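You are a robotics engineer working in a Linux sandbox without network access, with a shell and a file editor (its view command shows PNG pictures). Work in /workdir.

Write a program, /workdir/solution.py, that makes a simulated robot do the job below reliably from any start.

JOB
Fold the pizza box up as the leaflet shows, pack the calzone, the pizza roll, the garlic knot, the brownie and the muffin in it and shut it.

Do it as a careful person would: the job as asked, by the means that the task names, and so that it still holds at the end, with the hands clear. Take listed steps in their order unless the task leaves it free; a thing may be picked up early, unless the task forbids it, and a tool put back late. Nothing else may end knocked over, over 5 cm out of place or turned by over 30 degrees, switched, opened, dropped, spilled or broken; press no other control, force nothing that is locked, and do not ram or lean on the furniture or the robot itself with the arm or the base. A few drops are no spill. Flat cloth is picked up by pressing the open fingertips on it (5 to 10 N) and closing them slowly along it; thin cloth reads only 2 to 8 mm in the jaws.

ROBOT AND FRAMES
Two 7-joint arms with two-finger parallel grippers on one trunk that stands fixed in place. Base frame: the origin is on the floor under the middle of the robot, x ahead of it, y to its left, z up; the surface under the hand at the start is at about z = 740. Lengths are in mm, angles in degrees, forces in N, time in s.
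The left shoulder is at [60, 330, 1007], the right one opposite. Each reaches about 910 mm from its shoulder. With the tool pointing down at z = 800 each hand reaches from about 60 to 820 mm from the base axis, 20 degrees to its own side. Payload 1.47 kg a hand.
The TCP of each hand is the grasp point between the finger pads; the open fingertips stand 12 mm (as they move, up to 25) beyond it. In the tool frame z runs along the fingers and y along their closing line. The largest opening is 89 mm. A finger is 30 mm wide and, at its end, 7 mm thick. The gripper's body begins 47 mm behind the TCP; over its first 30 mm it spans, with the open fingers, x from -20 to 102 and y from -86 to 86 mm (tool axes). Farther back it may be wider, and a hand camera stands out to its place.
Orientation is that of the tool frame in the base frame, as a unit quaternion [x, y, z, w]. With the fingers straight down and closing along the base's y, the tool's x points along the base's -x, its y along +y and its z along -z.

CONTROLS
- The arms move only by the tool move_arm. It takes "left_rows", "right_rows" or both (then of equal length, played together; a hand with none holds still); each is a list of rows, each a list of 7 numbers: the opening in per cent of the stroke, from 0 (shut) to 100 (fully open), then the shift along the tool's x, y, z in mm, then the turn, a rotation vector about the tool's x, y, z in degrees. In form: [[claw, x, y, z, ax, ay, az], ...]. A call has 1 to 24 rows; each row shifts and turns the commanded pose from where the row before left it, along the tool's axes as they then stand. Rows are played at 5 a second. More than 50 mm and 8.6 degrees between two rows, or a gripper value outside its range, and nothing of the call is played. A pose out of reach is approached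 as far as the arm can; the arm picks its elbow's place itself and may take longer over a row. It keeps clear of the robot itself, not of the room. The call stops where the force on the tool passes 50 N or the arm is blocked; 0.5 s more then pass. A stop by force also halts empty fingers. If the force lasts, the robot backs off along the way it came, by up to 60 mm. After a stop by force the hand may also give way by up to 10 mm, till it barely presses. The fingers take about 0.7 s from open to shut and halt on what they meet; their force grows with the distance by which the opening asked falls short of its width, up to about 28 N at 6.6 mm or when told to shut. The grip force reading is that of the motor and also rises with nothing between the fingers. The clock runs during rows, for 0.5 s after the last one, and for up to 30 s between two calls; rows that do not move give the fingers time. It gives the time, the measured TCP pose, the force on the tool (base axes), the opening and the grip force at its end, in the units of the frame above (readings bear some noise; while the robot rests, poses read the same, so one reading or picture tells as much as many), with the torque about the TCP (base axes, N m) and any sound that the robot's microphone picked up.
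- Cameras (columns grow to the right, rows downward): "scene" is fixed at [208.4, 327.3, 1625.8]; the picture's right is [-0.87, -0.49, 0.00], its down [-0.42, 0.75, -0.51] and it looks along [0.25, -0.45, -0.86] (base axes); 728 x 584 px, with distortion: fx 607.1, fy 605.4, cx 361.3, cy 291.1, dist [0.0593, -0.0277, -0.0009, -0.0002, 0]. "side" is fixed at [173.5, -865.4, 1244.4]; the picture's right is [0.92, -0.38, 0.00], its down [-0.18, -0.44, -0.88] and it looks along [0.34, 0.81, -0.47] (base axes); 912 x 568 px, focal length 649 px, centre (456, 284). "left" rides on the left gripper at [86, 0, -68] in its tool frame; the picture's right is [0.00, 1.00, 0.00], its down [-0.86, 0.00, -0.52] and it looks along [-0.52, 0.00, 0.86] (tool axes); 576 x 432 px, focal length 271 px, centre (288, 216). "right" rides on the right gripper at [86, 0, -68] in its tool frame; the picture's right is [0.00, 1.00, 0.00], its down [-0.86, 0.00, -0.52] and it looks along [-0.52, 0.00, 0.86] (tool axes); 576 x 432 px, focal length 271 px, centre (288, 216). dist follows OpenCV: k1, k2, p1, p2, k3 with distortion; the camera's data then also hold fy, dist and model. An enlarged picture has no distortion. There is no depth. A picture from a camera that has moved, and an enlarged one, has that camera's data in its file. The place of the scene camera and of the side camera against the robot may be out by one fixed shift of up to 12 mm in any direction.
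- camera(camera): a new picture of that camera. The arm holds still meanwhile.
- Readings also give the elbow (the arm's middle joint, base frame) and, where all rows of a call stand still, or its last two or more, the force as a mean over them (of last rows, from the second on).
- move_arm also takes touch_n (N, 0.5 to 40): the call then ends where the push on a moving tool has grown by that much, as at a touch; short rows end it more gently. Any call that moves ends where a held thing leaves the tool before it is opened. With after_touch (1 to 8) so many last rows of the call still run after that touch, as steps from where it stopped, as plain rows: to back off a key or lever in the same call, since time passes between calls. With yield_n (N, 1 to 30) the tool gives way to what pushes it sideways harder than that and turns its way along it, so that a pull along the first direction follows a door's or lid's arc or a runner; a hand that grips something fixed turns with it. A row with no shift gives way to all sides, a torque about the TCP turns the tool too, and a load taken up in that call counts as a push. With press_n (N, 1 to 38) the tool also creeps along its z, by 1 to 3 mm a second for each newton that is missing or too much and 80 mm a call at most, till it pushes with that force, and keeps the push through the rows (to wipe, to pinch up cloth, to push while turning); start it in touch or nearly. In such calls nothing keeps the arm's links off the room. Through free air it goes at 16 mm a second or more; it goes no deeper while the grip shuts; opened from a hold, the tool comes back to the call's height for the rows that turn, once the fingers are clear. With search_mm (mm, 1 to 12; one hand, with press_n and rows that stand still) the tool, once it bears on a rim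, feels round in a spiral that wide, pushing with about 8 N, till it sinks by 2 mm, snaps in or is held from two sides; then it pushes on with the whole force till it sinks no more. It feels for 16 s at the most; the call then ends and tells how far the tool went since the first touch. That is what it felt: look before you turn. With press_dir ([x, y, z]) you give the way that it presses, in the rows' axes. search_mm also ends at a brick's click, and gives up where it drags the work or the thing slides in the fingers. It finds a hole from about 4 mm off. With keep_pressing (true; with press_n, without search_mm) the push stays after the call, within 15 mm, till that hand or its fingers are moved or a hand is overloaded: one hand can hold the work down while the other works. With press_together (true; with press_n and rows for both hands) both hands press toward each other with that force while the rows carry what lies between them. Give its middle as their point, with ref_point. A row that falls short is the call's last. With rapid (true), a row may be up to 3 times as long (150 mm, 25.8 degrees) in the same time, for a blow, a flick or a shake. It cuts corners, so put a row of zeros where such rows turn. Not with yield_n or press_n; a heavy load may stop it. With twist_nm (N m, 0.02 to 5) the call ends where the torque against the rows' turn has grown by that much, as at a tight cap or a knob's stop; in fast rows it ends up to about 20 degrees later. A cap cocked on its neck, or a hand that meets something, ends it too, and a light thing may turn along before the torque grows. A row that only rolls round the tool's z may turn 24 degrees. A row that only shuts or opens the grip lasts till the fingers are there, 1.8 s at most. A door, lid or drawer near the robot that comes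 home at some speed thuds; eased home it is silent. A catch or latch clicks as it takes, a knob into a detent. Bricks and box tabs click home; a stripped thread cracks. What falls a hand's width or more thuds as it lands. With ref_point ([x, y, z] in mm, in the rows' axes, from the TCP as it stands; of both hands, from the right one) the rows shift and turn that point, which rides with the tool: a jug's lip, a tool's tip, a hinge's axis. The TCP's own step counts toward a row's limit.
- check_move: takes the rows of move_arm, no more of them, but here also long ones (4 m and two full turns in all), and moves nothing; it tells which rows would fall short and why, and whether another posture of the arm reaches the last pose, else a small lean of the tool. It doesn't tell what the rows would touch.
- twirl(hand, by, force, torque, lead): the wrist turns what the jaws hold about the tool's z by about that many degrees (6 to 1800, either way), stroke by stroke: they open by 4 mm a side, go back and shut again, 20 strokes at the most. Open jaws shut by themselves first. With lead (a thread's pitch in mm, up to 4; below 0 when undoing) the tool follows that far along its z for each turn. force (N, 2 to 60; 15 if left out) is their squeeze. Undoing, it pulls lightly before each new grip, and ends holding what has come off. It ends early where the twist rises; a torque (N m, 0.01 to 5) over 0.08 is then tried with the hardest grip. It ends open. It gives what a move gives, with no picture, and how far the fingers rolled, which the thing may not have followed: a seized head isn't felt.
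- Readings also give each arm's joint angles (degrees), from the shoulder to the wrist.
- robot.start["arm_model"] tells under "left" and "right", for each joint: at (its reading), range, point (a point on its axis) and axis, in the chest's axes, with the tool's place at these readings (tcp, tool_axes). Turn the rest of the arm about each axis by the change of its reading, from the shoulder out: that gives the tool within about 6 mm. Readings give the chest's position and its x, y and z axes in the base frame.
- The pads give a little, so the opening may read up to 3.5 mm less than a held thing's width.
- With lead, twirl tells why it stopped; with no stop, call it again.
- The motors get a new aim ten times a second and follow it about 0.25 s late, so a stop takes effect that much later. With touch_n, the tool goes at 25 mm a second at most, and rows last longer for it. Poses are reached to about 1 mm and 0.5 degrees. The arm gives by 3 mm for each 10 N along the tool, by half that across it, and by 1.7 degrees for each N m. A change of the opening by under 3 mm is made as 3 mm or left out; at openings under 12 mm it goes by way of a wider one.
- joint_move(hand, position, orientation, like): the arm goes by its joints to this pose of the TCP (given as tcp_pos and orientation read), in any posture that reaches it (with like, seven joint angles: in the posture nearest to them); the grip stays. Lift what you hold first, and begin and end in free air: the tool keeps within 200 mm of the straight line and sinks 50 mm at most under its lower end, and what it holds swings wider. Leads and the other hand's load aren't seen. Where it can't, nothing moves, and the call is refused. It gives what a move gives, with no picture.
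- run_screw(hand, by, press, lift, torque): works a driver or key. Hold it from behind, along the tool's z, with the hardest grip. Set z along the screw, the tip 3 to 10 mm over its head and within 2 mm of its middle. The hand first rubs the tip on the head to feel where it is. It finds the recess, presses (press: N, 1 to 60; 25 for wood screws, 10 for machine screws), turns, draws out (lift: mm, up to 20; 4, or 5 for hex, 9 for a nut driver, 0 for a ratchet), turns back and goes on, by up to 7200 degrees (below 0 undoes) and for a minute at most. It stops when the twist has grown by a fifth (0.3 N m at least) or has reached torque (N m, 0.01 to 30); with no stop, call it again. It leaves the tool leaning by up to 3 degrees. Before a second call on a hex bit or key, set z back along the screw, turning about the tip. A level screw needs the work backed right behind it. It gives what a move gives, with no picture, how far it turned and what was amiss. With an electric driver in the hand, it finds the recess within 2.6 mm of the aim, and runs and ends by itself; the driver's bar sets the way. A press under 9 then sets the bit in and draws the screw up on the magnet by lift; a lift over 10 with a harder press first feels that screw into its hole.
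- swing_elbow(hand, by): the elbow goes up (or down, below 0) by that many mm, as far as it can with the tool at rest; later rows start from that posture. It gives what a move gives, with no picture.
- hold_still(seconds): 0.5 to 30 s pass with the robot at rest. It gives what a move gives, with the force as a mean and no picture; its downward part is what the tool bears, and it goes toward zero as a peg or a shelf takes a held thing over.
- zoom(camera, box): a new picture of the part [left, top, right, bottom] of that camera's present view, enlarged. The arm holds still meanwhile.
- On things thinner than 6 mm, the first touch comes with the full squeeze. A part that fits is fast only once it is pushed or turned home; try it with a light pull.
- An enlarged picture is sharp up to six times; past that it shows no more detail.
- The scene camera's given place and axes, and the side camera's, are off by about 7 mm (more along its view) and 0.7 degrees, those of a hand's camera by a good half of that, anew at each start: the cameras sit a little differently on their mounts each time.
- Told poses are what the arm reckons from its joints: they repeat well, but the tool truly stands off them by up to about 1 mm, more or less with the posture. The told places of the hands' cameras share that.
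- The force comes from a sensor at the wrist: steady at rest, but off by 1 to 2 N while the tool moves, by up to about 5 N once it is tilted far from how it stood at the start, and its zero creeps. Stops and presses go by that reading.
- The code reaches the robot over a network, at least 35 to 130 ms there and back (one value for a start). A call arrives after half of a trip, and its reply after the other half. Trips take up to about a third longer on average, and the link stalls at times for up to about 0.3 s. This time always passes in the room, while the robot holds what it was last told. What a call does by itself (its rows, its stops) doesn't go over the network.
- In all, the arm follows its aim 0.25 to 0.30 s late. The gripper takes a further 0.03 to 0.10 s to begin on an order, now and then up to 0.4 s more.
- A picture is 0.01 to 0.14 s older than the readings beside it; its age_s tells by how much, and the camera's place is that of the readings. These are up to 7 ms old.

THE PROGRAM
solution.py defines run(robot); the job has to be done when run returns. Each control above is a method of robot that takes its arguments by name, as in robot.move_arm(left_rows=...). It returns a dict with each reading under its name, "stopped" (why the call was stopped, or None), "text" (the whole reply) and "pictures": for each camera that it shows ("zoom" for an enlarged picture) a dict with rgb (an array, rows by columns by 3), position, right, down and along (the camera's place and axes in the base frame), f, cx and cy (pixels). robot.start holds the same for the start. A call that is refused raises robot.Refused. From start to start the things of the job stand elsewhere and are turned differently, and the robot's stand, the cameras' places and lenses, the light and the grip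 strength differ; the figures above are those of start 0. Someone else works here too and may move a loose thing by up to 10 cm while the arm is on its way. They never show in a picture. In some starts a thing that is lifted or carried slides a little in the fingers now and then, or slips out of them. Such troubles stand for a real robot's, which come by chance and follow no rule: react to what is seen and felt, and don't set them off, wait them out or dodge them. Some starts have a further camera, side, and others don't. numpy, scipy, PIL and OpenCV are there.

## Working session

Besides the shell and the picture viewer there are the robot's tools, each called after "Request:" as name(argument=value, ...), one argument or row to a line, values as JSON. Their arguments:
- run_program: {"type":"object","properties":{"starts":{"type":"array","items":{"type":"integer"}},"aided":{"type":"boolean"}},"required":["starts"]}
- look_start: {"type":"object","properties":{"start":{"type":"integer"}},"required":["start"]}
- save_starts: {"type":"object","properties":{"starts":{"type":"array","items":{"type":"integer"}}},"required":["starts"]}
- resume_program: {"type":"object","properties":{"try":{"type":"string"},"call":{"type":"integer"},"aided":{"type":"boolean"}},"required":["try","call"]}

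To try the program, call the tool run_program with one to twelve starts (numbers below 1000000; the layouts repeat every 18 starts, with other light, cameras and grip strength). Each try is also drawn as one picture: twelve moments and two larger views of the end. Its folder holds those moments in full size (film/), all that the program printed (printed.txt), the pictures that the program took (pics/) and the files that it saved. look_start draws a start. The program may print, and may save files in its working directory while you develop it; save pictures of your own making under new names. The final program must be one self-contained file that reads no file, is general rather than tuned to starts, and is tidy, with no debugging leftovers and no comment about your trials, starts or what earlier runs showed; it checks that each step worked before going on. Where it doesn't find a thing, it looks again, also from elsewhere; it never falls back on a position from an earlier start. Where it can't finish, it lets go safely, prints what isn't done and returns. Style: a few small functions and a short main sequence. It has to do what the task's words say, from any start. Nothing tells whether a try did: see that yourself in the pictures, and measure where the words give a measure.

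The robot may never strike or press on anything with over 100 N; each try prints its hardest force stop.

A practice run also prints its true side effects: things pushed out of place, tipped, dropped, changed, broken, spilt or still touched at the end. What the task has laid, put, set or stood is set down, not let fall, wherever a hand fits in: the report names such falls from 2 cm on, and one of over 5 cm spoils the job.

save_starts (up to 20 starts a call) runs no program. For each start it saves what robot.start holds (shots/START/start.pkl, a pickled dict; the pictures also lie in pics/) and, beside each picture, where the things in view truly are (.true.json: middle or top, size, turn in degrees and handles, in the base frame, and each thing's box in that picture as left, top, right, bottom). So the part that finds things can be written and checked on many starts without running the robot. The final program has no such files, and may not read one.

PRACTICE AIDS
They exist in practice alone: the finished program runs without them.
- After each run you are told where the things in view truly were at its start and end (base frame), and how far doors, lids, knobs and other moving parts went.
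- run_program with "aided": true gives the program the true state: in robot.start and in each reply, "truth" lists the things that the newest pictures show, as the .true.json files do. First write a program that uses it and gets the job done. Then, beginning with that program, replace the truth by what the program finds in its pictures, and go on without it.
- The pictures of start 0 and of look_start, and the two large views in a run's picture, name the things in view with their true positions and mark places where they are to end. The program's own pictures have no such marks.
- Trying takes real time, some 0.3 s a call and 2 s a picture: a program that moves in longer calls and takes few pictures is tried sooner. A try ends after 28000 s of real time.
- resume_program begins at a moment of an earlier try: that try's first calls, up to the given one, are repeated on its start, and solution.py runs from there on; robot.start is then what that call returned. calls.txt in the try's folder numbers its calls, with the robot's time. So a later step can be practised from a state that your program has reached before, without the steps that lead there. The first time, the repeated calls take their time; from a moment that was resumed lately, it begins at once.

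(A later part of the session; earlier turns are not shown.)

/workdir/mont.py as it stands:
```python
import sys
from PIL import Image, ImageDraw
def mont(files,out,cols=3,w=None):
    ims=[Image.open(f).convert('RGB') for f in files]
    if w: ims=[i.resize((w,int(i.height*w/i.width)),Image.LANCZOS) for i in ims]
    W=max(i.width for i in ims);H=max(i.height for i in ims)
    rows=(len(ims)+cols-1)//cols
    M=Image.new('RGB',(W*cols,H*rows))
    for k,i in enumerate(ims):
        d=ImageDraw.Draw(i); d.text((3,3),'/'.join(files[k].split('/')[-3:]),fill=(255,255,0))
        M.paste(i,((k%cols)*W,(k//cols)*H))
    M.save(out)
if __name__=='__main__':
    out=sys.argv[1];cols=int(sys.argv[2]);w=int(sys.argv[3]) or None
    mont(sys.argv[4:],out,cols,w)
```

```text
truly, at the start (base frame, mm): pizza box middle [438.0, -147.0, 741.0], turned 179.0 degrees; calzone middle [314.0, 191.0, 764.0], turned -82.0 degrees; pizza box inside top [438.0, -149.0, 743.0], turned 179.0 degrees; pizza roll middle [415.0, 209.0, 763.0], turned -82.0 degrees; garlic knot middle [516.0, 223.0, 763.0], turned -82.0 degrees; brownie middle [374.0, 130.0, 763.0], turned -82.0 degrees; muffin middle [476.0, 144.0, 766.0], turned -82.0 degrees; pizza box front wall middle [440.0, -32.0, 741.0], turned to -0.0 degrees (shut 90.0, open 0.0); pizza box wall top middle [440.0, -7.0, 741.0], turned to 0.0 degrees (shut 90.0, open 0.0); pizza box left side middle [549.0, -149.0, 741.0], turned to 0.0 degrees (shut 90.0, open 0.0); pizza box inner wall middle [440.0, 18.0, 741.0], turned to 0.0 degrees (shut 90.0, open 0.0); pizza box left front ear middle [550.0, -31.0, 741.0], turned to -0.0 degrees (shut 90.0, open 0.0); pizza box right side middle [327.0, -146.0, 741.0], turned to 0.0 degrees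 (shut 90.0, open 0.0); pizza box right front ear middle [329.0, -28.0, 741.0], turned to -0.0 degrees (shut 90.0, open 0.0); bread board middle [420.0, 173.0, 746.0], turned -82.0 degrees; pizza box back wall middle [437.0, -263.0, 741.0], turned to -0.0 degrees (shut 90.0, open 0.0)
truly, at the end (base frame, mm): pizza box middle [439.0, -76.0, 741.0], turned 173.0 degrees; calzone middle [441.0, -73.0, 755.0], turned 174.0 degrees; pizza box inside top [439.0, -78.0, 743.0], turned 173.0 degrees; pizza roll middle [393.0, -122.0, 754.0], turned -104.0 degrees; garlic knot middle [476.0, -129.0, 754.0], turned -106.0 degrees; brownie middle [484.0, -28.0, 754.0], turned -95.0 degrees; muffin middle [408.0, -26.0, 757.0], turned -105.0 degrees; pizza box wall top middle [450.0, 14.0, 785.0], turned to 77.0 degrees (shut 90.0, open 0.0); pizza box lid middle [438.0, -81.0, 782.0], turned to 91.0 degrees (shut 90.0, open 0.0); pizza box left back ear middle [492.0, -174.0, 763.0], turned to 89.9 degrees (shut 90.0, open 0.0); pizza box left lid wing middle [523.0, -89.0, 766.0], turned to 87.4 degrees (shut 90.0, open 0.0); pizza box leaflet middle [741.0, -206.0, 873.0], turned -99.0 degrees; pizza box left side middle [527.0, -87.0, 763.0], turned to 89.1 degrees (shut 90.0, open 0.0); pizza box inner wall middle [449.0, 10.0, 765.0], turned to 101.8 degrees (shut 90.0, open 0.0); pizza box lid flap middle [449.0, 3.0, 763.0], turned to 103.0 degrees (shut 90.0, open 0.0); pizza box front wall middle [450.0, 17.0, 763.0], turned to 89.5 degrees (shut 90.0, open 0.0)
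truly, parts that move: pizza box front wall turns from 90 (shut) to 0 (open) degrees: -0 at the start, -0.3 to 90.7 on the way, 89.5 at the end; pizza box wall top turns from 90 (shut) to 0 (open) degrees: 0 at the start, 0 to 82.7 on the way, 77 at the end; pizza box left side turns from 90 (shut) to 0 (open) degrees: 0 at the start, 0 to 136.1 on the way, 89.1 at the end; pizza box inner wall turns from 90 (shut) to 0 (open) degrees: 0 at the start, -4.5 to 127 on the way, 101.8 at the end; pizza box left front ear turns from 90 (shut) to 0 (open) degrees: -0 at the start, -3.5 to 158.8 on the way, 89.5 at the end; pizza box right side turns from 90 (shut) to 0 (open) degrees: 0 at the start, 0 to 137 on the way, 88.5 at the end; pizza box right front ear turns from 90 (shut) to 0 (open) degrees: -0 at the start, -3.7 to 159.5 on the way, 89.5 at the end; pizza box back wall turns from 90 (shut) to 0 (open) degrees: -0 at the start, -0.3 to 90.6 on the way, 89.6 at the end
Done: the box is folded, packed and shut.

start 184: the program ran to its end; ended at 610 s after 295 calls; force stops 0; side effects: none; picture: runs/085_start184/film.png
truly, at the start (base frame, mm): pizza box middle [351.0, -175.0, 741.0], turned -179.0 degrees; calzone middle [315.0, 192.0, 764.0], turned -89.0 degrees; pizza box inside top [351.0, -176.0, 743.0], turned -179.0 degrees; pizza roll middle [417.0, 196.0, 763.0], turned -89.0 degrees; garlic knot middle [519.0, 197.0, 763.0], turned -89.0 degrees; brownie middle [367.0, 123.0, 763.0], turned -89.0 degrees; muffin middle [469.0, 125.0, 766.0], turned -89.0 degrees; pizza box left front ear middle [459.0, -54.0, 741.0], turned to -0.0 degrees (shut 90.0, open 0.0); pizza box front wall middle [349.0, -59.0, 741.0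], turned to -0.0 degrees (shut 90.0, open 0.0); pizza box left side middle [462.0, -172.0, 741.0], turned to 0.0 degrees (shut 90.0, open 0.0); pizza box wall top middle [348.0, -34.0, 741.0], turned to 0.0 degrees (shut 90.0, open 0.0); pizza box inner wall middle [348.0, -9.0, 741.0], turned to 0.0 degrees (shut 90.0, open 0.0); bread board middle [417.0, 160.0, 746.0], turned -89.0 degrees; pizza box right front ear middle [238.0, -59.0, 741.0], turned to -0.0 degrees (shut 90.0, open 0.0); pizza box left back ear middle [464.0, -287.0, 741.0], turned to 0.0 degrees (shut 90.0, open 0.0); pizza box leaflet middle [750.0, -191.0, 873.0], turned -88.0 degrees
truly, at the end (base frame, mm): pizza box middle [439.0, -76.0, 741.0], turned 173.0 degrees; calzone middle [437.0, -42.0, 755.0], turned 173.0 degrees; pizza box inside top [439.0, -77.0, 743.0], turned 173.0 degrees; pizza roll middle [393.0, -120.0, 754.0], turned -111.0 degrees; garlic knot middle [472.0, -127.0, 754.0], turned -111.0 degrees; brownie middle [398.0, -71.0, 754.0], turned -96.0 degrees; muffin middle [480.0, -34.0, 757.0], turned -109.0 degrees; pizza box wall top middle [450.0, 15.0, 785.0], turned to 75.1 degrees (shut 90.0, open 0.0); pizza box lid middle [439.0, -80.0, 781.0], turned to 91.6 degrees (shut 90.0, open 0.0); pizza box left back ear middle [493.0, -173.0, 763.0], turned to 89.9 degrees (shut 90.0, open 0.0); pizza box inner wall middle [449.0, 11.0, 765.0], turned to 103.6 degrees (shut 90.0, open 0.0); pizza box left lid wing middle [524.0, -88.0, 765.0], turned to 87.4 degrees (shut 90.0, open 0.0); pizza box left side middle [528.0, -86.0, 763.0], turned to 89.2 degrees (shut 90.0, open 0.0); pizza box lid flap middle [448.0, 3.0, 761.0], turned to 103.4 degrees (shut 90.0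, open 0.0); pizza box front wall middle [450.0, 18.0, 763.0], turned to 89.6 degrees (shut 90.0, open 0.0); pizza box right front ear middle [388.0, 22.0, 763.0], turned to 89.6 degrees (shut 90.0, open 0.0)
truly, parts that move: pizza box left front ear turns from 90 (shut) to 0 (open) degrees: -0 at the start, -1.6 to 158.5 on the way, 89.6 at the end; pizza box front wall turns from 90 (shut) to 0 (open) degrees: -0 at the start, -0.3 to 90.7 on the way, 89.6 at the end; pizza box left side turns from 90 (shut) to 0 (open) degrees: 0 at the start, 0 to 135.1 on the way, 89.2 at the end; pizza box wall top turns from 90 (shut) to 0 (open) degrees: 0 at the start, 0 to 80.8 on the way, 75.1 at the end; pizza box inner wall turns from 90 (shut) to 0 (open) degrees: 0 at the start, -4.3 to 125.6 on the way, 103.6 at the end; pizza box right front ear turns from 90 (shut) to 0 (open) degrees: -0 at the start, -2.9 to 159.1 on the way, 89.6 at the end; pizza box left back ear turns from 90 (shut) to 0 (open) degrees: 0 at the start, -1.6 to 157.1 on the way, 89.9 at the end; pizza box lid turns from 90 (shut) to 0 (open) degrees: 0 at the start, -0.1 to 91.6 on the way, 91.6 at the end
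Done: the box is folded, packed and shut.

start 185: the program ran to its end; ended at 667 s after 320 calls; force stops 0; side effects: none; picture: runs/085_start185/film.png
truly, at the start (base frame, mm): pizza box middle [374.0, -173.0, 741.0], turned 171.0 degrees; calzone middle [301.0, 192.0, 764.0], turned -83.0 degrees; pizza box inside top [374.0, -175.0, 743.0], turned 171.0 degrees; pizza roll middle [402.0, 209.0, 763.0], turned -83.0 degrees; garlic knot middle [503.0, 222.0, 763.0], turned -83.0 degrees; brownie middle [361.0, 131.0, 763.0], turned -83.0 degrees; muffin middle [462.0, 144.0, 766.0], turned -83.0 degrees; pizza box left front ear middle [503.0, -75.0, 741.0], turned to -0.0 degrees (shut 90.0, open 0.0); pizza box left side middle [484.0, -191.0, 741.0], turned to 0.0 degrees (shut 90.0, open 0.0); pizza box front wall middle [393.0, -59.0, 741.0], turned to -0.0 degrees (shut 90.0, open 0.0); pizza box wall top middle [397.0, -34.0, 741.0], turned to 0.0 degrees (shut 90.0, open 0.0); pizza box inner wall middle [401.0, -10.0, 741.0], turned to 0.0 degrees (shut 90.0, open 0.0); pizza box leaflet middle [722.0, -232.0, 873.0], turned -95.0 degrees; pizza box left back ear middle [465.0, -304.0, 741.0], turned to 0.0 degrees (shut 90.0, open 0.0); bread board middle [407.0, 173.0, 746.0], turned -83.0 degrees; pizza box right front ear middle [285.0, -39.0, 741.0], turned to -0.0 degrees (shut 90.0, open 0.0)
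truly, at the end (base frame, mm): pizza box middle [432.0, -77.0, 741.0], turned 173.0 degrees; calzone middle [429.0, -72.0, 755.0], turned 173.0 degrees; pizza box inside top [432.0, -78.0, 743.0], turned 173.0 degrees; pizza roll middle [386.0, -122.0, 754.0], turned -105.0 degrees; garlic knot middle [465.0, -130.0, 754.0], turned -105.0 degrees; brownie middle [475.0, -35.0, 754.0], turned -97.0 degrees; muffin middle [398.0, -24.0, 757.0], turned -105.0 degrees; pizza box wall top middle [443.0, 14.0, 786.0], turned to 74.1 degrees (shut 90.0, open 0.0); pizza box lid middle [432.0, -81.0, 782.0], turned to 91.0 degrees (shut 90.0, open 0.0); pizza box inner wall middle [443.0, 10.0, 765.0], turned to 104.6 degrees (shut 90.0, open 0.0); pizza box lid flap middle [442.0, 3.0, 763.0], turned to 103.4 degrees (shut 90.0, open 0.0); pizza box left lid wing middle [517.0, -89.0, 765.0], turned to 87.4 degrees (shut 90.0, open 0.0); pizza box left side middle [521.0, -87.0, 763.0], turned to 89.1 degrees (shut 90.0, open 0.0); pizza box left back ear middle [486.0, -174.0, 763.0], turned to 89.9 degrees (shut 90.0, open 0.0); pizza box front wall middle [444.0, 17.0, 763.0], turned to 89.6 degrees (shut 90.0, open 0.0); pizza box leaflet middle [737.0, -234.0, 873.0], turned -98.0 degrees
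truly, parts that move: pizza box left front ear turns from 90 (shut) to 0 (open) degrees: -0 at the start, -1.8 to 157 on the way, 89.6 at the end; pizza box left side turns from 90 (shut) to 0 (open) degrees: 0 at the start, 0 to 135.2 on the way, 89.1 at the end; pizza box front wall turns from 90 (shut) to 0 (open) degrees: -0 at the start, -0.3 to 90.7 on the way, 89.6 at the end; pizza box wall top turns from 90 (shut) to 0 (open) degrees: 0 at the start, 0 to 80.9 on the way, 74.1 at the end; pizza box inner wall turns from 90 (shut) to 0 (open) degrees: 0 at the start, -5.1 to 127.7 on the way, 104.6 at the end; pizza box left back ear turns from 90 (shut) to 0 (open) degrees: 0 at the start, -1.8 to 157.8 on the way, 89.9 at the end; pizza box right front ear turns from 90 (shut) to 0 (open) degrees: -0 at the start, -2.4 to 162.1 on the way, 89.6 at the end; pizza box lid flap turns from 90 (shut) to 0 (open) degrees: 0 at the start, -0.1 to 172 on the way, 103.4 at the end
Done: the box is folded, packed and shut.

start 186: the program ran to its end; ended at 656 s after 312 calls; force stops 0; side effects: none; picture: runs/085_start186/film.png
truly, at the start (base frame, mm): pizza box middle [459.0, -137.0, 741.0], turned 174.0 degrees; calzone middle [334.0, 194.0, 764.0], turned -93.0 degrees; pizza box inside top [459.0, -138.0, 743.0], turned 174.0 degrees; pizza roll middle [436.0, 192.0, 763.0], turned -93.0 degrees; garlic knot middle [538.0, 186.0, 763.0], turned -93.0 degrees; brownie middle [381.0, 122.0, 763.0], turned -93.0 degrees; muffin middle [483.0, 117.0, 766.0], turned -93.0 degrees; bread board middle [434.0, 156.0, 746.0], turned -93.0 degrees; pizza box back wall middle [447.0, -252.0, 741.0], turned to -0.0 degrees (shut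 90.0, open 0.0); pizza box inner wall middle [476.0, 28.0, 741.0], turned to 0.0 degrees (shut 90.0, open 0.0); pizza box right side middle [349.0, -125.0, 741.0], turned to 0.0 degrees (shut 90.0, open 0.0); pizza box right back ear middle [337.0, -240.0, 741.0], turned to 0.0 degrees (shut 90.0, open 0.0); pizza box wall top middle [473.0, 3.0, 741.0], turned to 0.0 degrees (shut 90.0, open 0.0); pizza box left side middle [569.0, -148.0, 741.0], turned to 0.0 degrees (shut 90.0, open 0.0); pizza box right front ear middle [361.0, -8.0, 741.0], turned to -0.0 degrees (shut 90.0, open 0.0); pizza box left back ear middle [557.0, -262.0, 741.0], turned to 0.0 degrees (shut 90.0, open 0.0)
truly, at the end (base frame, mm): pizza box middle [438.0, -76.0, 741.0], turned 173.0 degrees; calzone middle [440.0, -74.0, 755.0], turned 174.0 degrees; pizza box inside top [437.0, -78.0, 743.0], turned 173.0 degrees; pizza roll middle [391.0, -121.0, 754.0], turned -115.0 degrees; garlic knot middle [475.0, -129.0, 754.0], turned -112.0 degrees; brownie middle [402.0, -27.0, 754.0], turned -96.0 degrees; muffin middle [485.0, -37.0, 757.0], turned -114.0 degrees; pizza box wall top middle [448.0, 14.0, 785.0], turned to 75.8 degrees (shut 90.0, open 0.0); pizza box lid middle [437.0, -81.0, 782.0], turned to 91.1 degrees (shut 90.0, open 0.0); pizza box left back ear middle [491.0, -174.0, 763.0], turned to 90.0 degrees (shut 90.0, open 0.0); pizza box left lid wing middle [522.0, -89.0, 765.0], turned to 87.4 degrees (shut 90.0, open 0.0); pizza box inner wall middle [448.0, 10.0, 765.0], turned to 102.9 degrees (shut 90.0, open 0.0); pizza box left side middle [526.0, -87.0, 763.0], turned to 89.1 degrees (shut 90.0, open 0.0); pizza box lid flap middle [447.0, 3.0, 763.0], turned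 to 103.4 degrees (shut 90.0, open 0.0); pizza box front wall middle [449.0, 17.0, 763.0], turned to 89.5 degrees (shut 90.0, open 0.0); pizza box leaflet middle [751.0, -186.0, 873.0], turned -94.0 degrees
truly, parts that move: pizza box back wall turns from 90 (shut) to 0 (open) degrees: -0 at the start, -0.1 to 90.6 on the way, 89.9 at the end; pizza box inner wall turns from 90 (shut) to 0 (open) degrees: 0 at the start, -3.2 to 130.5 on the way, 102.9 at the end; pizza box right side turns from 90 (shut) to 0 (open) degrees: 0 at the start, 0 to 136 on the way, 88.5 at the end; pizza box right back ear turns from 90 (shut) to 0 (open) degrees: 0 at the start, -2.3 to 160.5 on the way, 89.5 at the end; pizza box wall top turns from 90 (shut) to 0 (open) degrees: 0 at the start, 0 to 81.3 on the way, 75.8 at the end; pizza box left side turns from 90 (shut) to 0 (open) degrees: 0 at the start, 0 to 135.4 on the way, 89.1 at the end; pizza box right front ear turns from 90 (shut) to 0 (open) degrees: -0 at the start, -2.2 to 160.8 on the way, 89.6 at the end; pizza box left back ear turns from 90 (shut) to 0 (open) degrees: 0 at the start, -2.2 to 160.6 on the way, 90 at the end
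Done: the box is folded, packed and shut.

start 187: the program ran to its end; ended at 599 s after 290 calls; force stops 0; side effects: none; picture: runs/085_start187/film.png
truly, at the start (base frame, mm): pizza box middle [450.0, -160.0, 741.0], turned 170.0 degrees; calzone middle [325.0, 204.0, 764.0], turned -87.0 degrees; pizza box inside top [450.0, -161.0, 743.0], turned 170.0 degrees; pizza roll middle [427.0, 213.0, 763.0], turned -87.0 degrees; garlic knot middle [528.0, 218.0, 763.0], turned -87.0 degrees; brownie middle [379.0, 138.0, 763.0], turned -87.0 degrees; muffin middle [481.0, 144.0, 766.0], turned -87.0 degrees; pizza box front wall middle [470.0, -45.0, 741.0], turned to -0.0 degrees (shut 90.0, open 0.0); bread board middle [428.0, 177.0, 746.0], turned -87.0 degrees; pizza box wall top middle [474.0, -21.0, 741.0], turned to 0.0 degrees (shut 90.0, open 0.0); pizza box inner wall middle [478.0, 3.0, 741.0], turned to 0.0 degrees (shut 90.0, open 0.0); pizza box right front ear middle [361.0, -25.0, 741.0], turned to -0.0 degrees (shut 90.0, open 0.0); pizza box left front ear middle [579.0, -62.0, 741.0], turned to -0.0 degrees (shut 90.0, open 0.0); pizza box right side middle [341.0, -141.0, 741.0], turned to 0.0 degrees (shut 90.0, open 0.0); pizza box left side middle [559.0, -178.0, 741.0], turned to 0.0 degrees (shut 90.0, open 0.0); pizza box back wall middle [430.0, -274.0, 741.0], turned to -0.0 degrees (shut 90.0, open 0.0)
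truly, at the end (base frame, mm): pizza box middle [436.0, -75.0, 741.0], turned 174.0 degrees; calzone middle [436.0, -73.0, 755.0], turned 175.0 degrees; pizza box inside top [436.0, -77.0, 743.0], turned 174.0 degrees; pizza roll middle [391.0, -121.0, 754.0], turned -107.0 degrees; garlic knot middle [470.0, -129.0, 754.0], turned -110.0 degrees; brownie middle [400.0, -25.0, 754.0], turned -96.0 degrees; muffin middle [479.0, -34.0, 757.0], turned -107.0 degrees; pizza box wall top middle [446.0, 15.0, 785.0], turned to 74.9 degrees (shut 90.0, open 0.0); pizza box lid middle [436.0, -80.0, 782.0], turned to 91.2 degrees (shut 90.0, open 0.0); pizza box left back ear middle [491.0, -172.0, 763.0], turned to 90.0 degrees (shut 90.0, open 0.0); pizza box left lid wing middle [521.0, -87.0, 765.0], turned to 87.4 degrees (shut 90.0, open 0.0); pizza box inner wall middle [445.0, 11.0, 765.0], turned to 103.8 degrees (shut 90.0, open 0.0); pizza box left side middle [525.0, -85.0, 763.0], turned to 89.1 degrees (shut 90.0, open 0.0); pizza box lid flap middle [444.0, 4.0, 762.0], turned to 103.4 degrees (shut 90.0, open 0.0); pizza box front wall middle [446.0, 18.0, 763.0], turned to 89.6 degrees (shut 90.0, open 0.0); pizza box leaflet middle [753.0, -198.0, 873.0], turned -103.0 degrees
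truly, parts that move: pizza box front wall turns from 90 (shut) to 0 (open) degrees: -0 at the start, -0.3 to 90.7 on the way, 89.6 at the end; pizza box wall top turns from 90 (shut) to 0 (open) degrees: 0 at the start, 0 to 80.9 on the way, 74.9 at the end; pizza box inner wall turns from 90 (shut) to 0 (open) degrees: 0 at the start, -4.3 to 130.8 on the way, 103.8 at the end; pizza box right front ear turns from 90 (shut) to 0 (open) degrees: -0 at the start, -4.6 to 157.9 on the way, 89.6 at the end; pizza box left front ear turns from 90 (shut) to 0 (open) degrees: -0 at the start, -4 to 158.4 on the way, 89.6 at the end; pizza box right side turns from 90 (shut) to 0 (open) degrees: 0 at the start, 0 to 137.6 on the way, 88.4 at the end; pizza box left side turns from 90 (shut) to 0 (open) degrees: 0 at the start, 0 to 136.3 on the way, 89.1 at the end; pizza box back wall turns from 90 (shut) to 0 (open) degrees: -0 at the start, -0.6 to 89.9 on the way, 89.9 at the end
Done: the box is folded, packed and shut.

start 188: the program ran to its end; ended at 602 s after 298 calls; force stops 0; side effects: none; picture: runs/085_start188/film.png
truly, at the start (base frame, mm): pizza box middle [516.0, -141.0, 741.0], turned 166.0 degrees; calzone middle [330.0, 195.0, 764.0], turned -92.0 degrees; pizza box inside top [516.0, -142.0, 743.0], turned 166.0 degrees; pizza roll middle [432.0, 194.0, 763.0], turned -92.0 degrees; garlic knot middle [534.0, 190.0, 763.0], turned -92.0 degrees; brownie middle [378.0, 124.0, 763.0], turned -92.0 degrees; muffin middle [480.0, 120.0, 766.0], turned -92.0 degrees; bread board middle [431.0, 158.0, 746.0], turned -92.0 degrees; pizza box right side middle [409.0, -115.0, 741.0], turned to 0.0 degrees (shut 90.0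, open 0.0); pizza box right back ear middle [381.0, -226.0, 741.0], turned to 0.0 degrees (shut 90.0, open 0.0); pizza box back wall middle [489.0, -253.0, 741.0], turned to -0.0 degrees (shut 90.0, open 0.0); pizza box right front ear middle [437.0, 0.0, 741.0], turned to -0.0 degrees (shut 90.0, open 0.0); pizza box front wall middle [544.0, -28.0, 741.0], turned to -0.0 degrees (shut 90.0, open 0.0); pizza box left side middle [624.0, -167.0, 741.0], turned to 0.0 degrees (shut 90.0, open 0.0); pizza box wall top middle [549.0, -4.0, 741.0], turned to 0.0 degrees (shut 90.0, open 0.0); pizza box right lid wing middle [363.0, -339.0, 741.0], turned to 0.0 degrees (shut 90.0, open 0.0)
truly, at the end (base frame, mm): pizza box middle [438.0, -76.0, 741.0], turned 173.0 degrees; calzone middle [436.0, -74.0, 755.0], turned 172.0 degrees; pizza box inside top [438.0, -78.0, 743.0], turned 173.0 degrees; pizza roll middle [391.0, -121.0, 754.0], turned -113.0 degrees; garlic knot middle [471.0, -131.0, 754.0], turned -111.0 degrees; brownie middle [481.0, -35.0, 754.0], turned -97.0 degrees; muffin middle [401.0, -24.0, 757.0], turned -111.0 degrees; pizza box wall top middle [448.0, 14.0, 785.0], turned to 76.1 degrees (shut 90.0, open 0.0); pizza box lid middle [437.0, -81.0, 782.0], turned to 91.3 degrees (shut 90.0, open 0.0); pizza box left back ear middle [492.0, -174.0, 763.0], turned to 89.9 degrees (shut 90.0, open 0.0); pizza box inner wall middle [448.0, 10.0, 765.0], turned to 102.7 degrees (shut 90.0, open 0.0); pizza box left lid wing middle [522.0, -89.0, 765.0], turned to 87.4 degrees (shut 90.0, open 0.0); pizza box lid flap middle [447.0, 3.0, 762.0], turned to 103.3 degrees (shut 90.0, open 0.0); pizza box left side middle [527.0, -87.0, 763.0], turned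 to 89.2 degrees (shut 90.0, open 0.0); pizza box front wall middle [449.0, 17.0, 763.0], turned to 89.5 degrees (shut 90.0, open 0.0); pizza box right front ear middle [387.0, 21.0, 763.0], turned to 89.6 degrees (shut 90.0, open 0.0)
truly, parts that move: pizza box right side turns from 90 (shut) to 0 (open) degrees: 0 at the start, 0 to 137.2 on the way, 88.5 at the end; pizza box right back ear turns from 90 (shut) to 0 (open) degrees: 0 at the start, -4.1 to 167.3 on the way, 89.6 at the end; pizza box back wall turns from 90 (shut) to 0 (open) degrees: -0 at the start, -0.5 to 90.6 on the way, 90 at the end; pizza box right front ear turns from 90 (shut) to 0 (open) degrees: -0 at the start, -3.9 to 159.4 on the way, 89.6 at the end; pizza box front wall turns from 90 (shut) to 0 (open) degrees: -0 at the start, -0.3 to 90.7 on the way, 89.5 at the end; pizza box left side turns from 90 (shut) to 0 (open) degrees: 0 at the start, 0 to 136.2 on the way, 89.2 at the end; pizza box wall top turns from 90 (shut) to 0 (open) degrees: 0 at the start, 0 to 81.8 on the way, 76.1 at the end; pizza box right lid wing turns from 90 (shut) to 0 (open) degrees: 0 at the start, -0.2 to 116.8 on the way, 87.4 at the end
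Done: the box is folded, packed and shut.

start 189: the program ran to its end; ended at 647 s after 314 calls; force stops 0; side effects: none; picture: runs/085_start189/film.png
truly, at the start (base frame, mm): pizza box middle [476.0, -153.0, 741.0], turned 150.0 degrees; calzone middle [341.0, 186.0, 764.0], turned -85.0 degrees; pizza box inside top [475.0, -155.0, 743.0], turned 150.0 degrees; pizza roll middle [442.0, 198.0, 763.0], turned -85.0 degrees; garlic knot middle [544.0, 207.0, 763.0], turned -85.0 degrees; brownie middle [397.0, 122.0, 763.0], turned -85.0 degrees; muffin middle [499.0, 130.0, 766.0], turned -85.0 degrees; bread board middle [445.0, 162.0, 746.0], turned -85.0 degrees; dishtowel middle [677.0, 156.0, 768.0], its own corners [[634.0, 176.0, 741.0], [664.0, 237.0, 766.0], [632.0, 220.0, 768.0], [717.0, 38.0, 754.0]], 16% lying open; pizza box front wall middle [535.0, -54.0, 741.0], turned to -0.0 degrees (shut 90.0, open 0.0); pizza box wall top middle [548.0, -32.0, 741.0], turned to 0.0 degrees (shut 90.0, open 0.0); pizza box right side middle [381.0, -97.0, 741.0], turned to 0.0 degrees (shut 90.0, open 0.0); pizza box right front ear middle [441.0, 4.0, 741.0], turned to -0.0 degrees (shut 90.0, open 0.0); pizza box inner wall middle [560.0, -11.0, 741.0], turned to 0.0 degrees (shut 90.0, open 0.0); pizza box left side middle [572.0, -210.0, 741.0], turned to 0.0 degrees (shut 90.0, open 0.0); pizza box left front ear middle [631.0, -108.0, 741.0], turned to -0.0 degrees (shut 90.0, open 0.0)
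truly, at the end (base frame, mm): pizza box middle [438.0, -74.0, 741.0], turned 174.0 degrees; calzone middle [439.0, -71.0, 755.0], turned 174.0 degrees; pizza box inside top [438.0, -76.0, 743.0], turned 174.0 degrees; pizza roll middle [394.0, -119.0, 754.0], turned -106.0 degrees; garlic knot middle [471.0, -126.0, 754.0], turned -111.0 degrees; brownie middle [405.0, -25.0, 754.0], turned -97.0 degrees; muffin middle [480.0, -30.0, 757.0], turned -108.0 degrees; pizza box wall top middle [448.0, 16.0, 785.0], turned to 75.0 degrees (shut 90.0, open 0.0); pizza box lid middle [438.0, -79.0, 782.0], turned to 91.0 degrees (shut 90.0, open 0.0); pizza box left back ear middle [493.0, -171.0, 763.0], turned to 89.9 degrees (shut 90.0, open 0.0); pizza box inner wall middle [448.0, 13.0, 765.0], turned to 103.7 degrees (shut 90.0, open 0.0); pizza box lid flap middle [447.0, 5.0, 763.0], turned to 103.4 degrees (shut 90.0, open 0.0); pizza box left lid wing middle [523.0, -85.0, 766.0], turned to 87.4 degrees (shut 90.0, open 0.0); pizza box left side middle [527.0, -84.0, 763.0], turned to 89.1 degrees (shut 90.0, open 0.0); pizza box front wall middle [448.0, 20.0, 763.0], turned to 89.6 degrees (shut 90.0, open 0.0); pizza box right front ear middle [386.0, 23.0, 763.0], turned to 89.6 degrees (shut 90.0, open 0.0)
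truly, parts that move: pizza box front wall turns from 90 (shut) to 0 (open) degrees: -0 at the start, -0.3 to 90.7 on the way, 89.6 at the end; pizza box wall top turns from 90 (shut) to 0 (open) degrees: 0 at the start, 0 to 80.8 on the way, 75 at the end; pizza box right side turns from 90 (shut) to 0 (open) degrees: 0 at the start, 0 to 137.5 on the way, 88.5 at the end; pizza box right front ear turns from 90 (shut) to 0 (open) degrees: -0 at the start, -4.3 to 158.6 on the way, 89.6 at the end; pizza box inner wall turns from 90 (shut) to 0 (open) degrees: 0 at the start, -4.3 to 134.7 on the way, 103.7 at the end; pizza box left side turns from 90 (shut) to 0 (open) degrees: 0 at the start, 0 to 136.8 on the way, 89.1 at the end; pizza box left front ear turns from 90 (shut) to 0 (open) degrees: -0 at the start, -5.1 to 159 on the way, 89.6 at the end; pizza box lid flap turns from 90 (shut) to 0 (open) degrees: 0 at the start, -0.3 to 172 on the way, 103.4 at the end
Done: the box is folded, packed and shut.

start 190: the program ran to its end; ended at 615 s after 294 calls; force stops 0; side effects: none; picture: runs/085_start190/film.png
truly, at the start (base frame, mm): pizza box middle [467.0, -144.0, 741.0], turned 170.0 degrees; calzone middle [344.0, 189.0, 764.0], turned -90.0 degrees; pizza box inside top [466.0, -146.0, 743.0], turned 170.0 degrees; pizza roll middle [446.0, 191.0, 763.0], turned -90.0 degrees; garlic knot middle [548.0, 191.0, 763.0], turned -90.0 degrees; brownie middle [394.0, 120.0, 763.0], turned -90.0 degrees; muffin middle [496.0, 119.0, 766.0], turned -90.0 degrees; pizza box right side middle [358.0, -124.0, 741.0], turned to 0.0 degrees (shut 90.0, open 0.0); pizza box front wall middle [487.0, -30.0, 741.0], turned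 to -0.0 degrees (shut 90.0, open 0.0); pizza box back wall middle [446.0, -258.0, 741.0], turned to -0.0 degrees (shut 90.0, open 0.0); pizza box left side middle [575.0, -164.0, 741.0], turned to 0.0 degrees (shut 90.0, open 0.0); pizza box wall top middle [492.0, -6.0, 741.0], turned to 0.0 degrees (shut 90.0, open 0.0); bread board middle [445.0, 155.0, 746.0], turned -90.0 degrees; pizza box right front ear middle [379.0, -8.0, 741.0], turned to -0.0 degrees (shut 90.0, open 0.0); pizza box right back ear middle [337.0, -238.0, 741.0], turned to 0.0 degrees (shut 90.0, open 0.0); pizza box inner wall middle [496.0, 18.0, 741.0], turned to 0.0 degrees (shut 90.0, open 0.0)
truly, at the end (base frame, mm): pizza box middle [432.0, -75.0, 741.0], turned 173.0 degrees; calzone middle [432.0, -71.0, 755.0], turned 175.0 degrees; pizza box inside top [432.0, -77.0, 743.0], turned 173.0 degrees; pizza roll middle [386.0, -121.0, 754.0], turned -112.0 degrees; garlic knot middle [467.0, -130.0, 754.0], turned -111.0 degrees; brownie middle [476.0, -34.0, 754.0], turned -97.0 degrees; muffin middle [397.0, -24.0, 757.0], turned -111.0 degrees; pizza box wall top middle [443.0, 15.0, 785.0], turned to 76.5 degrees (shut 90.0, open 0.0); pizza box lid middle [432.0, -80.0, 783.0], turned to 90.2 degrees (shut 90.0, open 0.0); pizza box lid flap middle [442.0, 4.0, 766.0], turned to 103.4 degrees (shut 90.0, open 0.0); pizza box left lid wing middle [517.0, -87.0, 767.0], turned to 87.3 degrees (shut 90.0, open 0.0); pizza box inner wall middle [442.0, 11.0, 765.0], turned to 102.3 degrees (shut 90.0, open 0.0); pizza box left back ear middle [486.0, -173.0, 763.0], turned to 89.9 degrees (shut 90.0, open 0.0); pizza box left side middle [521.0, -86.0, 763.0], turned to 89.0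 degrees (shut 90.0, open 0.0); pizza box front wall middle [443.0, 18.0, 763.0], turned to 89.5 degrees (shut 90.0, open 0.0); pizza box leaflet middle [749.0, -197.0, 873.0], turned -94.0 degrees
truly, parts that move: pizza box right side turns from 90 (shut) to 0 (open) degrees: 0 at the start, 0 to 136.2 on the way, 88.5 at the end; pizza box front wall turns from 90 (shut) to 0 (open) degrees: -0 at the start, -0.3 to 90.7 on the way, 89.5 at the end; pizza box back wall turns from 90 (shut) to 0 (open) degrees: -0 at the start, -0.2 to 90.6 on the way, 90 at the end; pizza box left side turns from 90 (shut) to 0 (open) degrees: 0 at the start, 0 to 136.3 on the way, 89 at the end; pizza box wall top turns from 90 (shut) to 0 (open) degrees: 0 at the start, 0 to 82.4 on the way, 76.5 at the end; pizza box right front ear turns from 90 (shut) to 0 (open) degrees: -0 at the start, -2.5 to 159.1 on the way, 89.5 at the end; pizza box right back ear turns from 90 (shut) to 0 (open) degrees: 0 at the start, -2.6 to 161 on the way, 89.6 at the end; pizza box inner wall turns from 90 (shut) to 0 (open) degrees: 0 at the start, -3.9 to 127.9 on the way, 102.3 at the end
Done: the box is folded, packed and shut.

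start 191: the program ran to its end; ended at 731 s after 341 calls; force stops 0; side effects: none; picture: runs/085_start191/film.png
truly, at the start (base frame, mm): pizza box middle [474.0, -133.0, 741.0], turned 159.0 degrees; calzone middle [302.0, 183.0, 764.0], turned -71.0 degrees; pizza box inside top [474.0, -134.0, 743.0], turned 159.0 degrees; pizza roll middle [398.0, 219.0, 763.0], turned -71.0 degrees; garlic knot middle [495.0, 252.0, 763.0], turned -71.0 degrees; brownie middle [373.0, 134.0, 763.0], turned -71.0 degrees; muffin middle [469.0, 167.0, 766.0], turned -71.0 degrees; pizza box right side middle [371.0, -93.0, 741.0], turned to 0.0 degrees (shut 90.0, open 0.0); bread board middle [410.0, 185.0, 746.0], turned -71.0 degrees; pizza box back wall middle [433.0, -241.0, 741.0], turned to -0.0 degrees (shut 90.0, open 0.0); pizza box right back ear middle [330.0, -201.0, 741.0], turned to 0.0 degrees (shut 90.0, open 0.0); pizza box front wall middle [515.0, -24.0, 741.0], turned to -0.0 degrees (shut 90.0, open 0.0); pizza box left side middle [578.0, -172.0, 741.0], turned to 0.0 degrees (shut 90.0, open 0.0); pizza box right front ear middle [413.0, 17.0, 741.0], turned to -0.0 degrees (shut 90.0, open 0.0); pizza box wall top middle [524.0, -1.0, 741.0], turned to 0.0 degrees (shut 90.0, open 0.0); pizza box left back ear middle [536.0, -279.0, 741.0], turned to 0.0 degrees (shut 90.0, open 0.0)
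truly, at the end (base frame, mm): pizza box middle [432.0, -74.0, 741.0], turned 175.0 degrees; calzone middle [474.0, -33.0, 755.0], turned 175.0 degrees; pizza box inside top [432.0, -76.0, 743.0], turned 175.0 degrees; pizza roll middle [430.0, -75.0, 754.0], turned -91.0 degrees; garlic knot middle [387.0, -120.0, 754.0], turned -91.0 degrees; brownie middle [466.0, -129.0, 754.0], turned -96.0 degrees; muffin middle [396.0, -24.0, 757.0], turned -90.0 degrees; pizza box wall top middle [441.0, 16.0, 785.0], turned to 74.5 degrees (shut 90.0, open 0.0); pizza box lid middle [432.0, -79.0, 782.0], turned to 92.0 degrees (shut 90.0, open 0.0); pizza box inner wall middle [440.0, 13.0, 765.0], turned to 104.2 degrees (shut 90.0, open 0.0); pizza box left back ear middle [488.0, -171.0, 763.0], turned to 89.5 degrees (shut 90.0, open 0.0); pizza box lid flap middle [440.0, 5.0, 762.0], turned to 101.6 degrees (shut 90.0, open 0.0); pizza box front wall middle [441.0, 19.0, 763.0], turned to 89.6 degrees (shut 90.0, open 0.0); pizza box left lid wing middle [517.0, -85.0, 765.0], turned to 87.4 degrees (shut 90.0, open 0.0); pizza box left side middle [521.0, -83.0, 763.0], turned to 89.2 degrees (shut 90.0, open 0.0); pizza box left front ear middle [503.0, 10.0, 763.0], turned to 89.6 degrees (shut 90.0, open 0.0)
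truly, parts that move: pizza box right side turns from 90 (shut) to 0 (open) degrees: 0 at the start, 0 to 136.7 on the way, 88.3 at the end; pizza box back wall turns from 90 (shut) to 0 (open) degrees: -0 at the start, -0.1 to 85 on the way, 85 at the end; pizza box right back ear turns from 90 (shut) to 0 (open) degrees: 0 at the start, -3.4 to 156 on the way, 89.1 at the end; pizza box front wall turns from 90 (shut) to 0 (open) degrees: -0 at the start, -0.3 to 90.7 on the way, 89.6 at the end; pizza box left side turns from 90 (shut) to 0 (open) degrees: 0 at the start, 0 to 136.3 on the way, 89.2 at the end; pizza box right front ear turns from 90 (shut) to 0 (open) degrees: -0 at the start, -3.2 to 157.8 on the way, 89.6 at the end; pizza box wall top turns from 90 (shut) to 0 (open) degrees: 0 at the start, 0 to 80.9 on the way, 74.5 at the end; pizza box left back ear turns from 90 (shut) to 0 (open) degrees: 0 at the start, -4 to 157.2 on the way, 89.5 at the end
Done: the box is folded, packed and shut.
```

View /workdir/runs/085_start191/film.png

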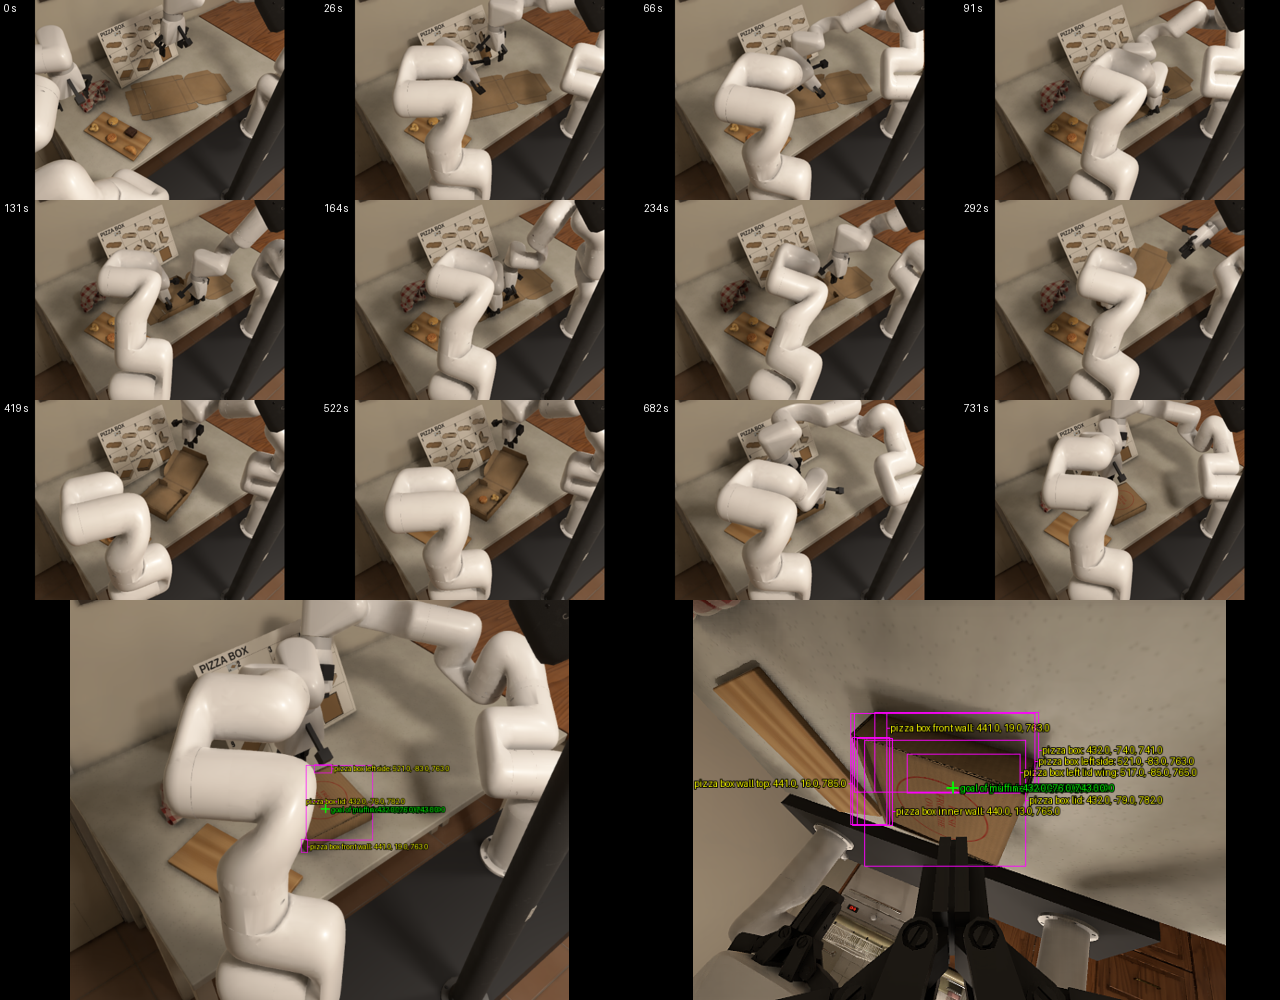

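```bash
cd /workdir && cp solution.py final_085.py; ls runs/085_start191 runs/085_start191/film | tr '\n' ' '; ls runs/085_start191/pics | grep png | tr '\n' ' '
```

```text
runs/085_start191: calls.txt film film.png pics printed.txt solution.py  runs/085_start191/film: 00_0s.png 01_26s.png 02_66s.png 03_91s.png 04_131s.png 05_164s.png 06_234s.png 07_292s.png 08_419s.png 09_522s.png 10_682s.png 11_731s.png 000_left.png 000_right.png 000_scene.png 000_side.png 005_left.png 009_left.png 012_left.png 019_left.png 046_left.png 096_left.png 115_left.png 167_left.png 207_left.png 210_left.png 213_left.png 216_left.png 218_left.png 223_left.png 225_left.png 230_left.png 233_left.png 235_left.png 239_left.png 241_left.png 244_left.png 247_left.png 249_left.png 252_left.png 254_left.png 267_left.png 271_left.png 273_left.png 285_left.png 288_left.png 290_left.png 293_left.png 296_left.png 299_left.png 301_left.png 313_left.png 316_left.png 318_left.png 330_left.png 333_left.png 335_left.png 347_left.png 349_left.png 
```

```bash
cd /workdir && d=runs/085_start191/pics; python3 mont.py v/a.png 4 400 $d/{213,216,218,223,230,233,239,241,247,249,333,335}_left.png; sed -n 196,232p runs/085_start191/calls.txt | awk '{printf "%s:%s:%s ", $1,$2,substr($4,1,4)}'
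```

```text
196:401.4:came 197:403.6:move 198:404.4:move 199:407.7:move 200:407.8:came 201:413.5:move 202:413.6:came 203:418.6:move 204:418.7:came 205:419.6:move 206:422.4:move 207:422.5:came 208:427.5:move 209:427.6:came 210:428.4:move 211:433.1:move 212:433.1:came 213:438.4:move 214:438.5:came 215:443.6:move 216:446.5:move 217:447.7:move 218:448.8:hold 219:449.9:hold 220:450.9:hold 221:456.4:move 222:457.2:move 223:459.4:move 224:460.4:move 225:465.2:move 226:465.3:came 227:470.5:move 228:472.3:join 229:472.3:came 230:477.2:move 231:477.3:came 232:480.3:move 
```

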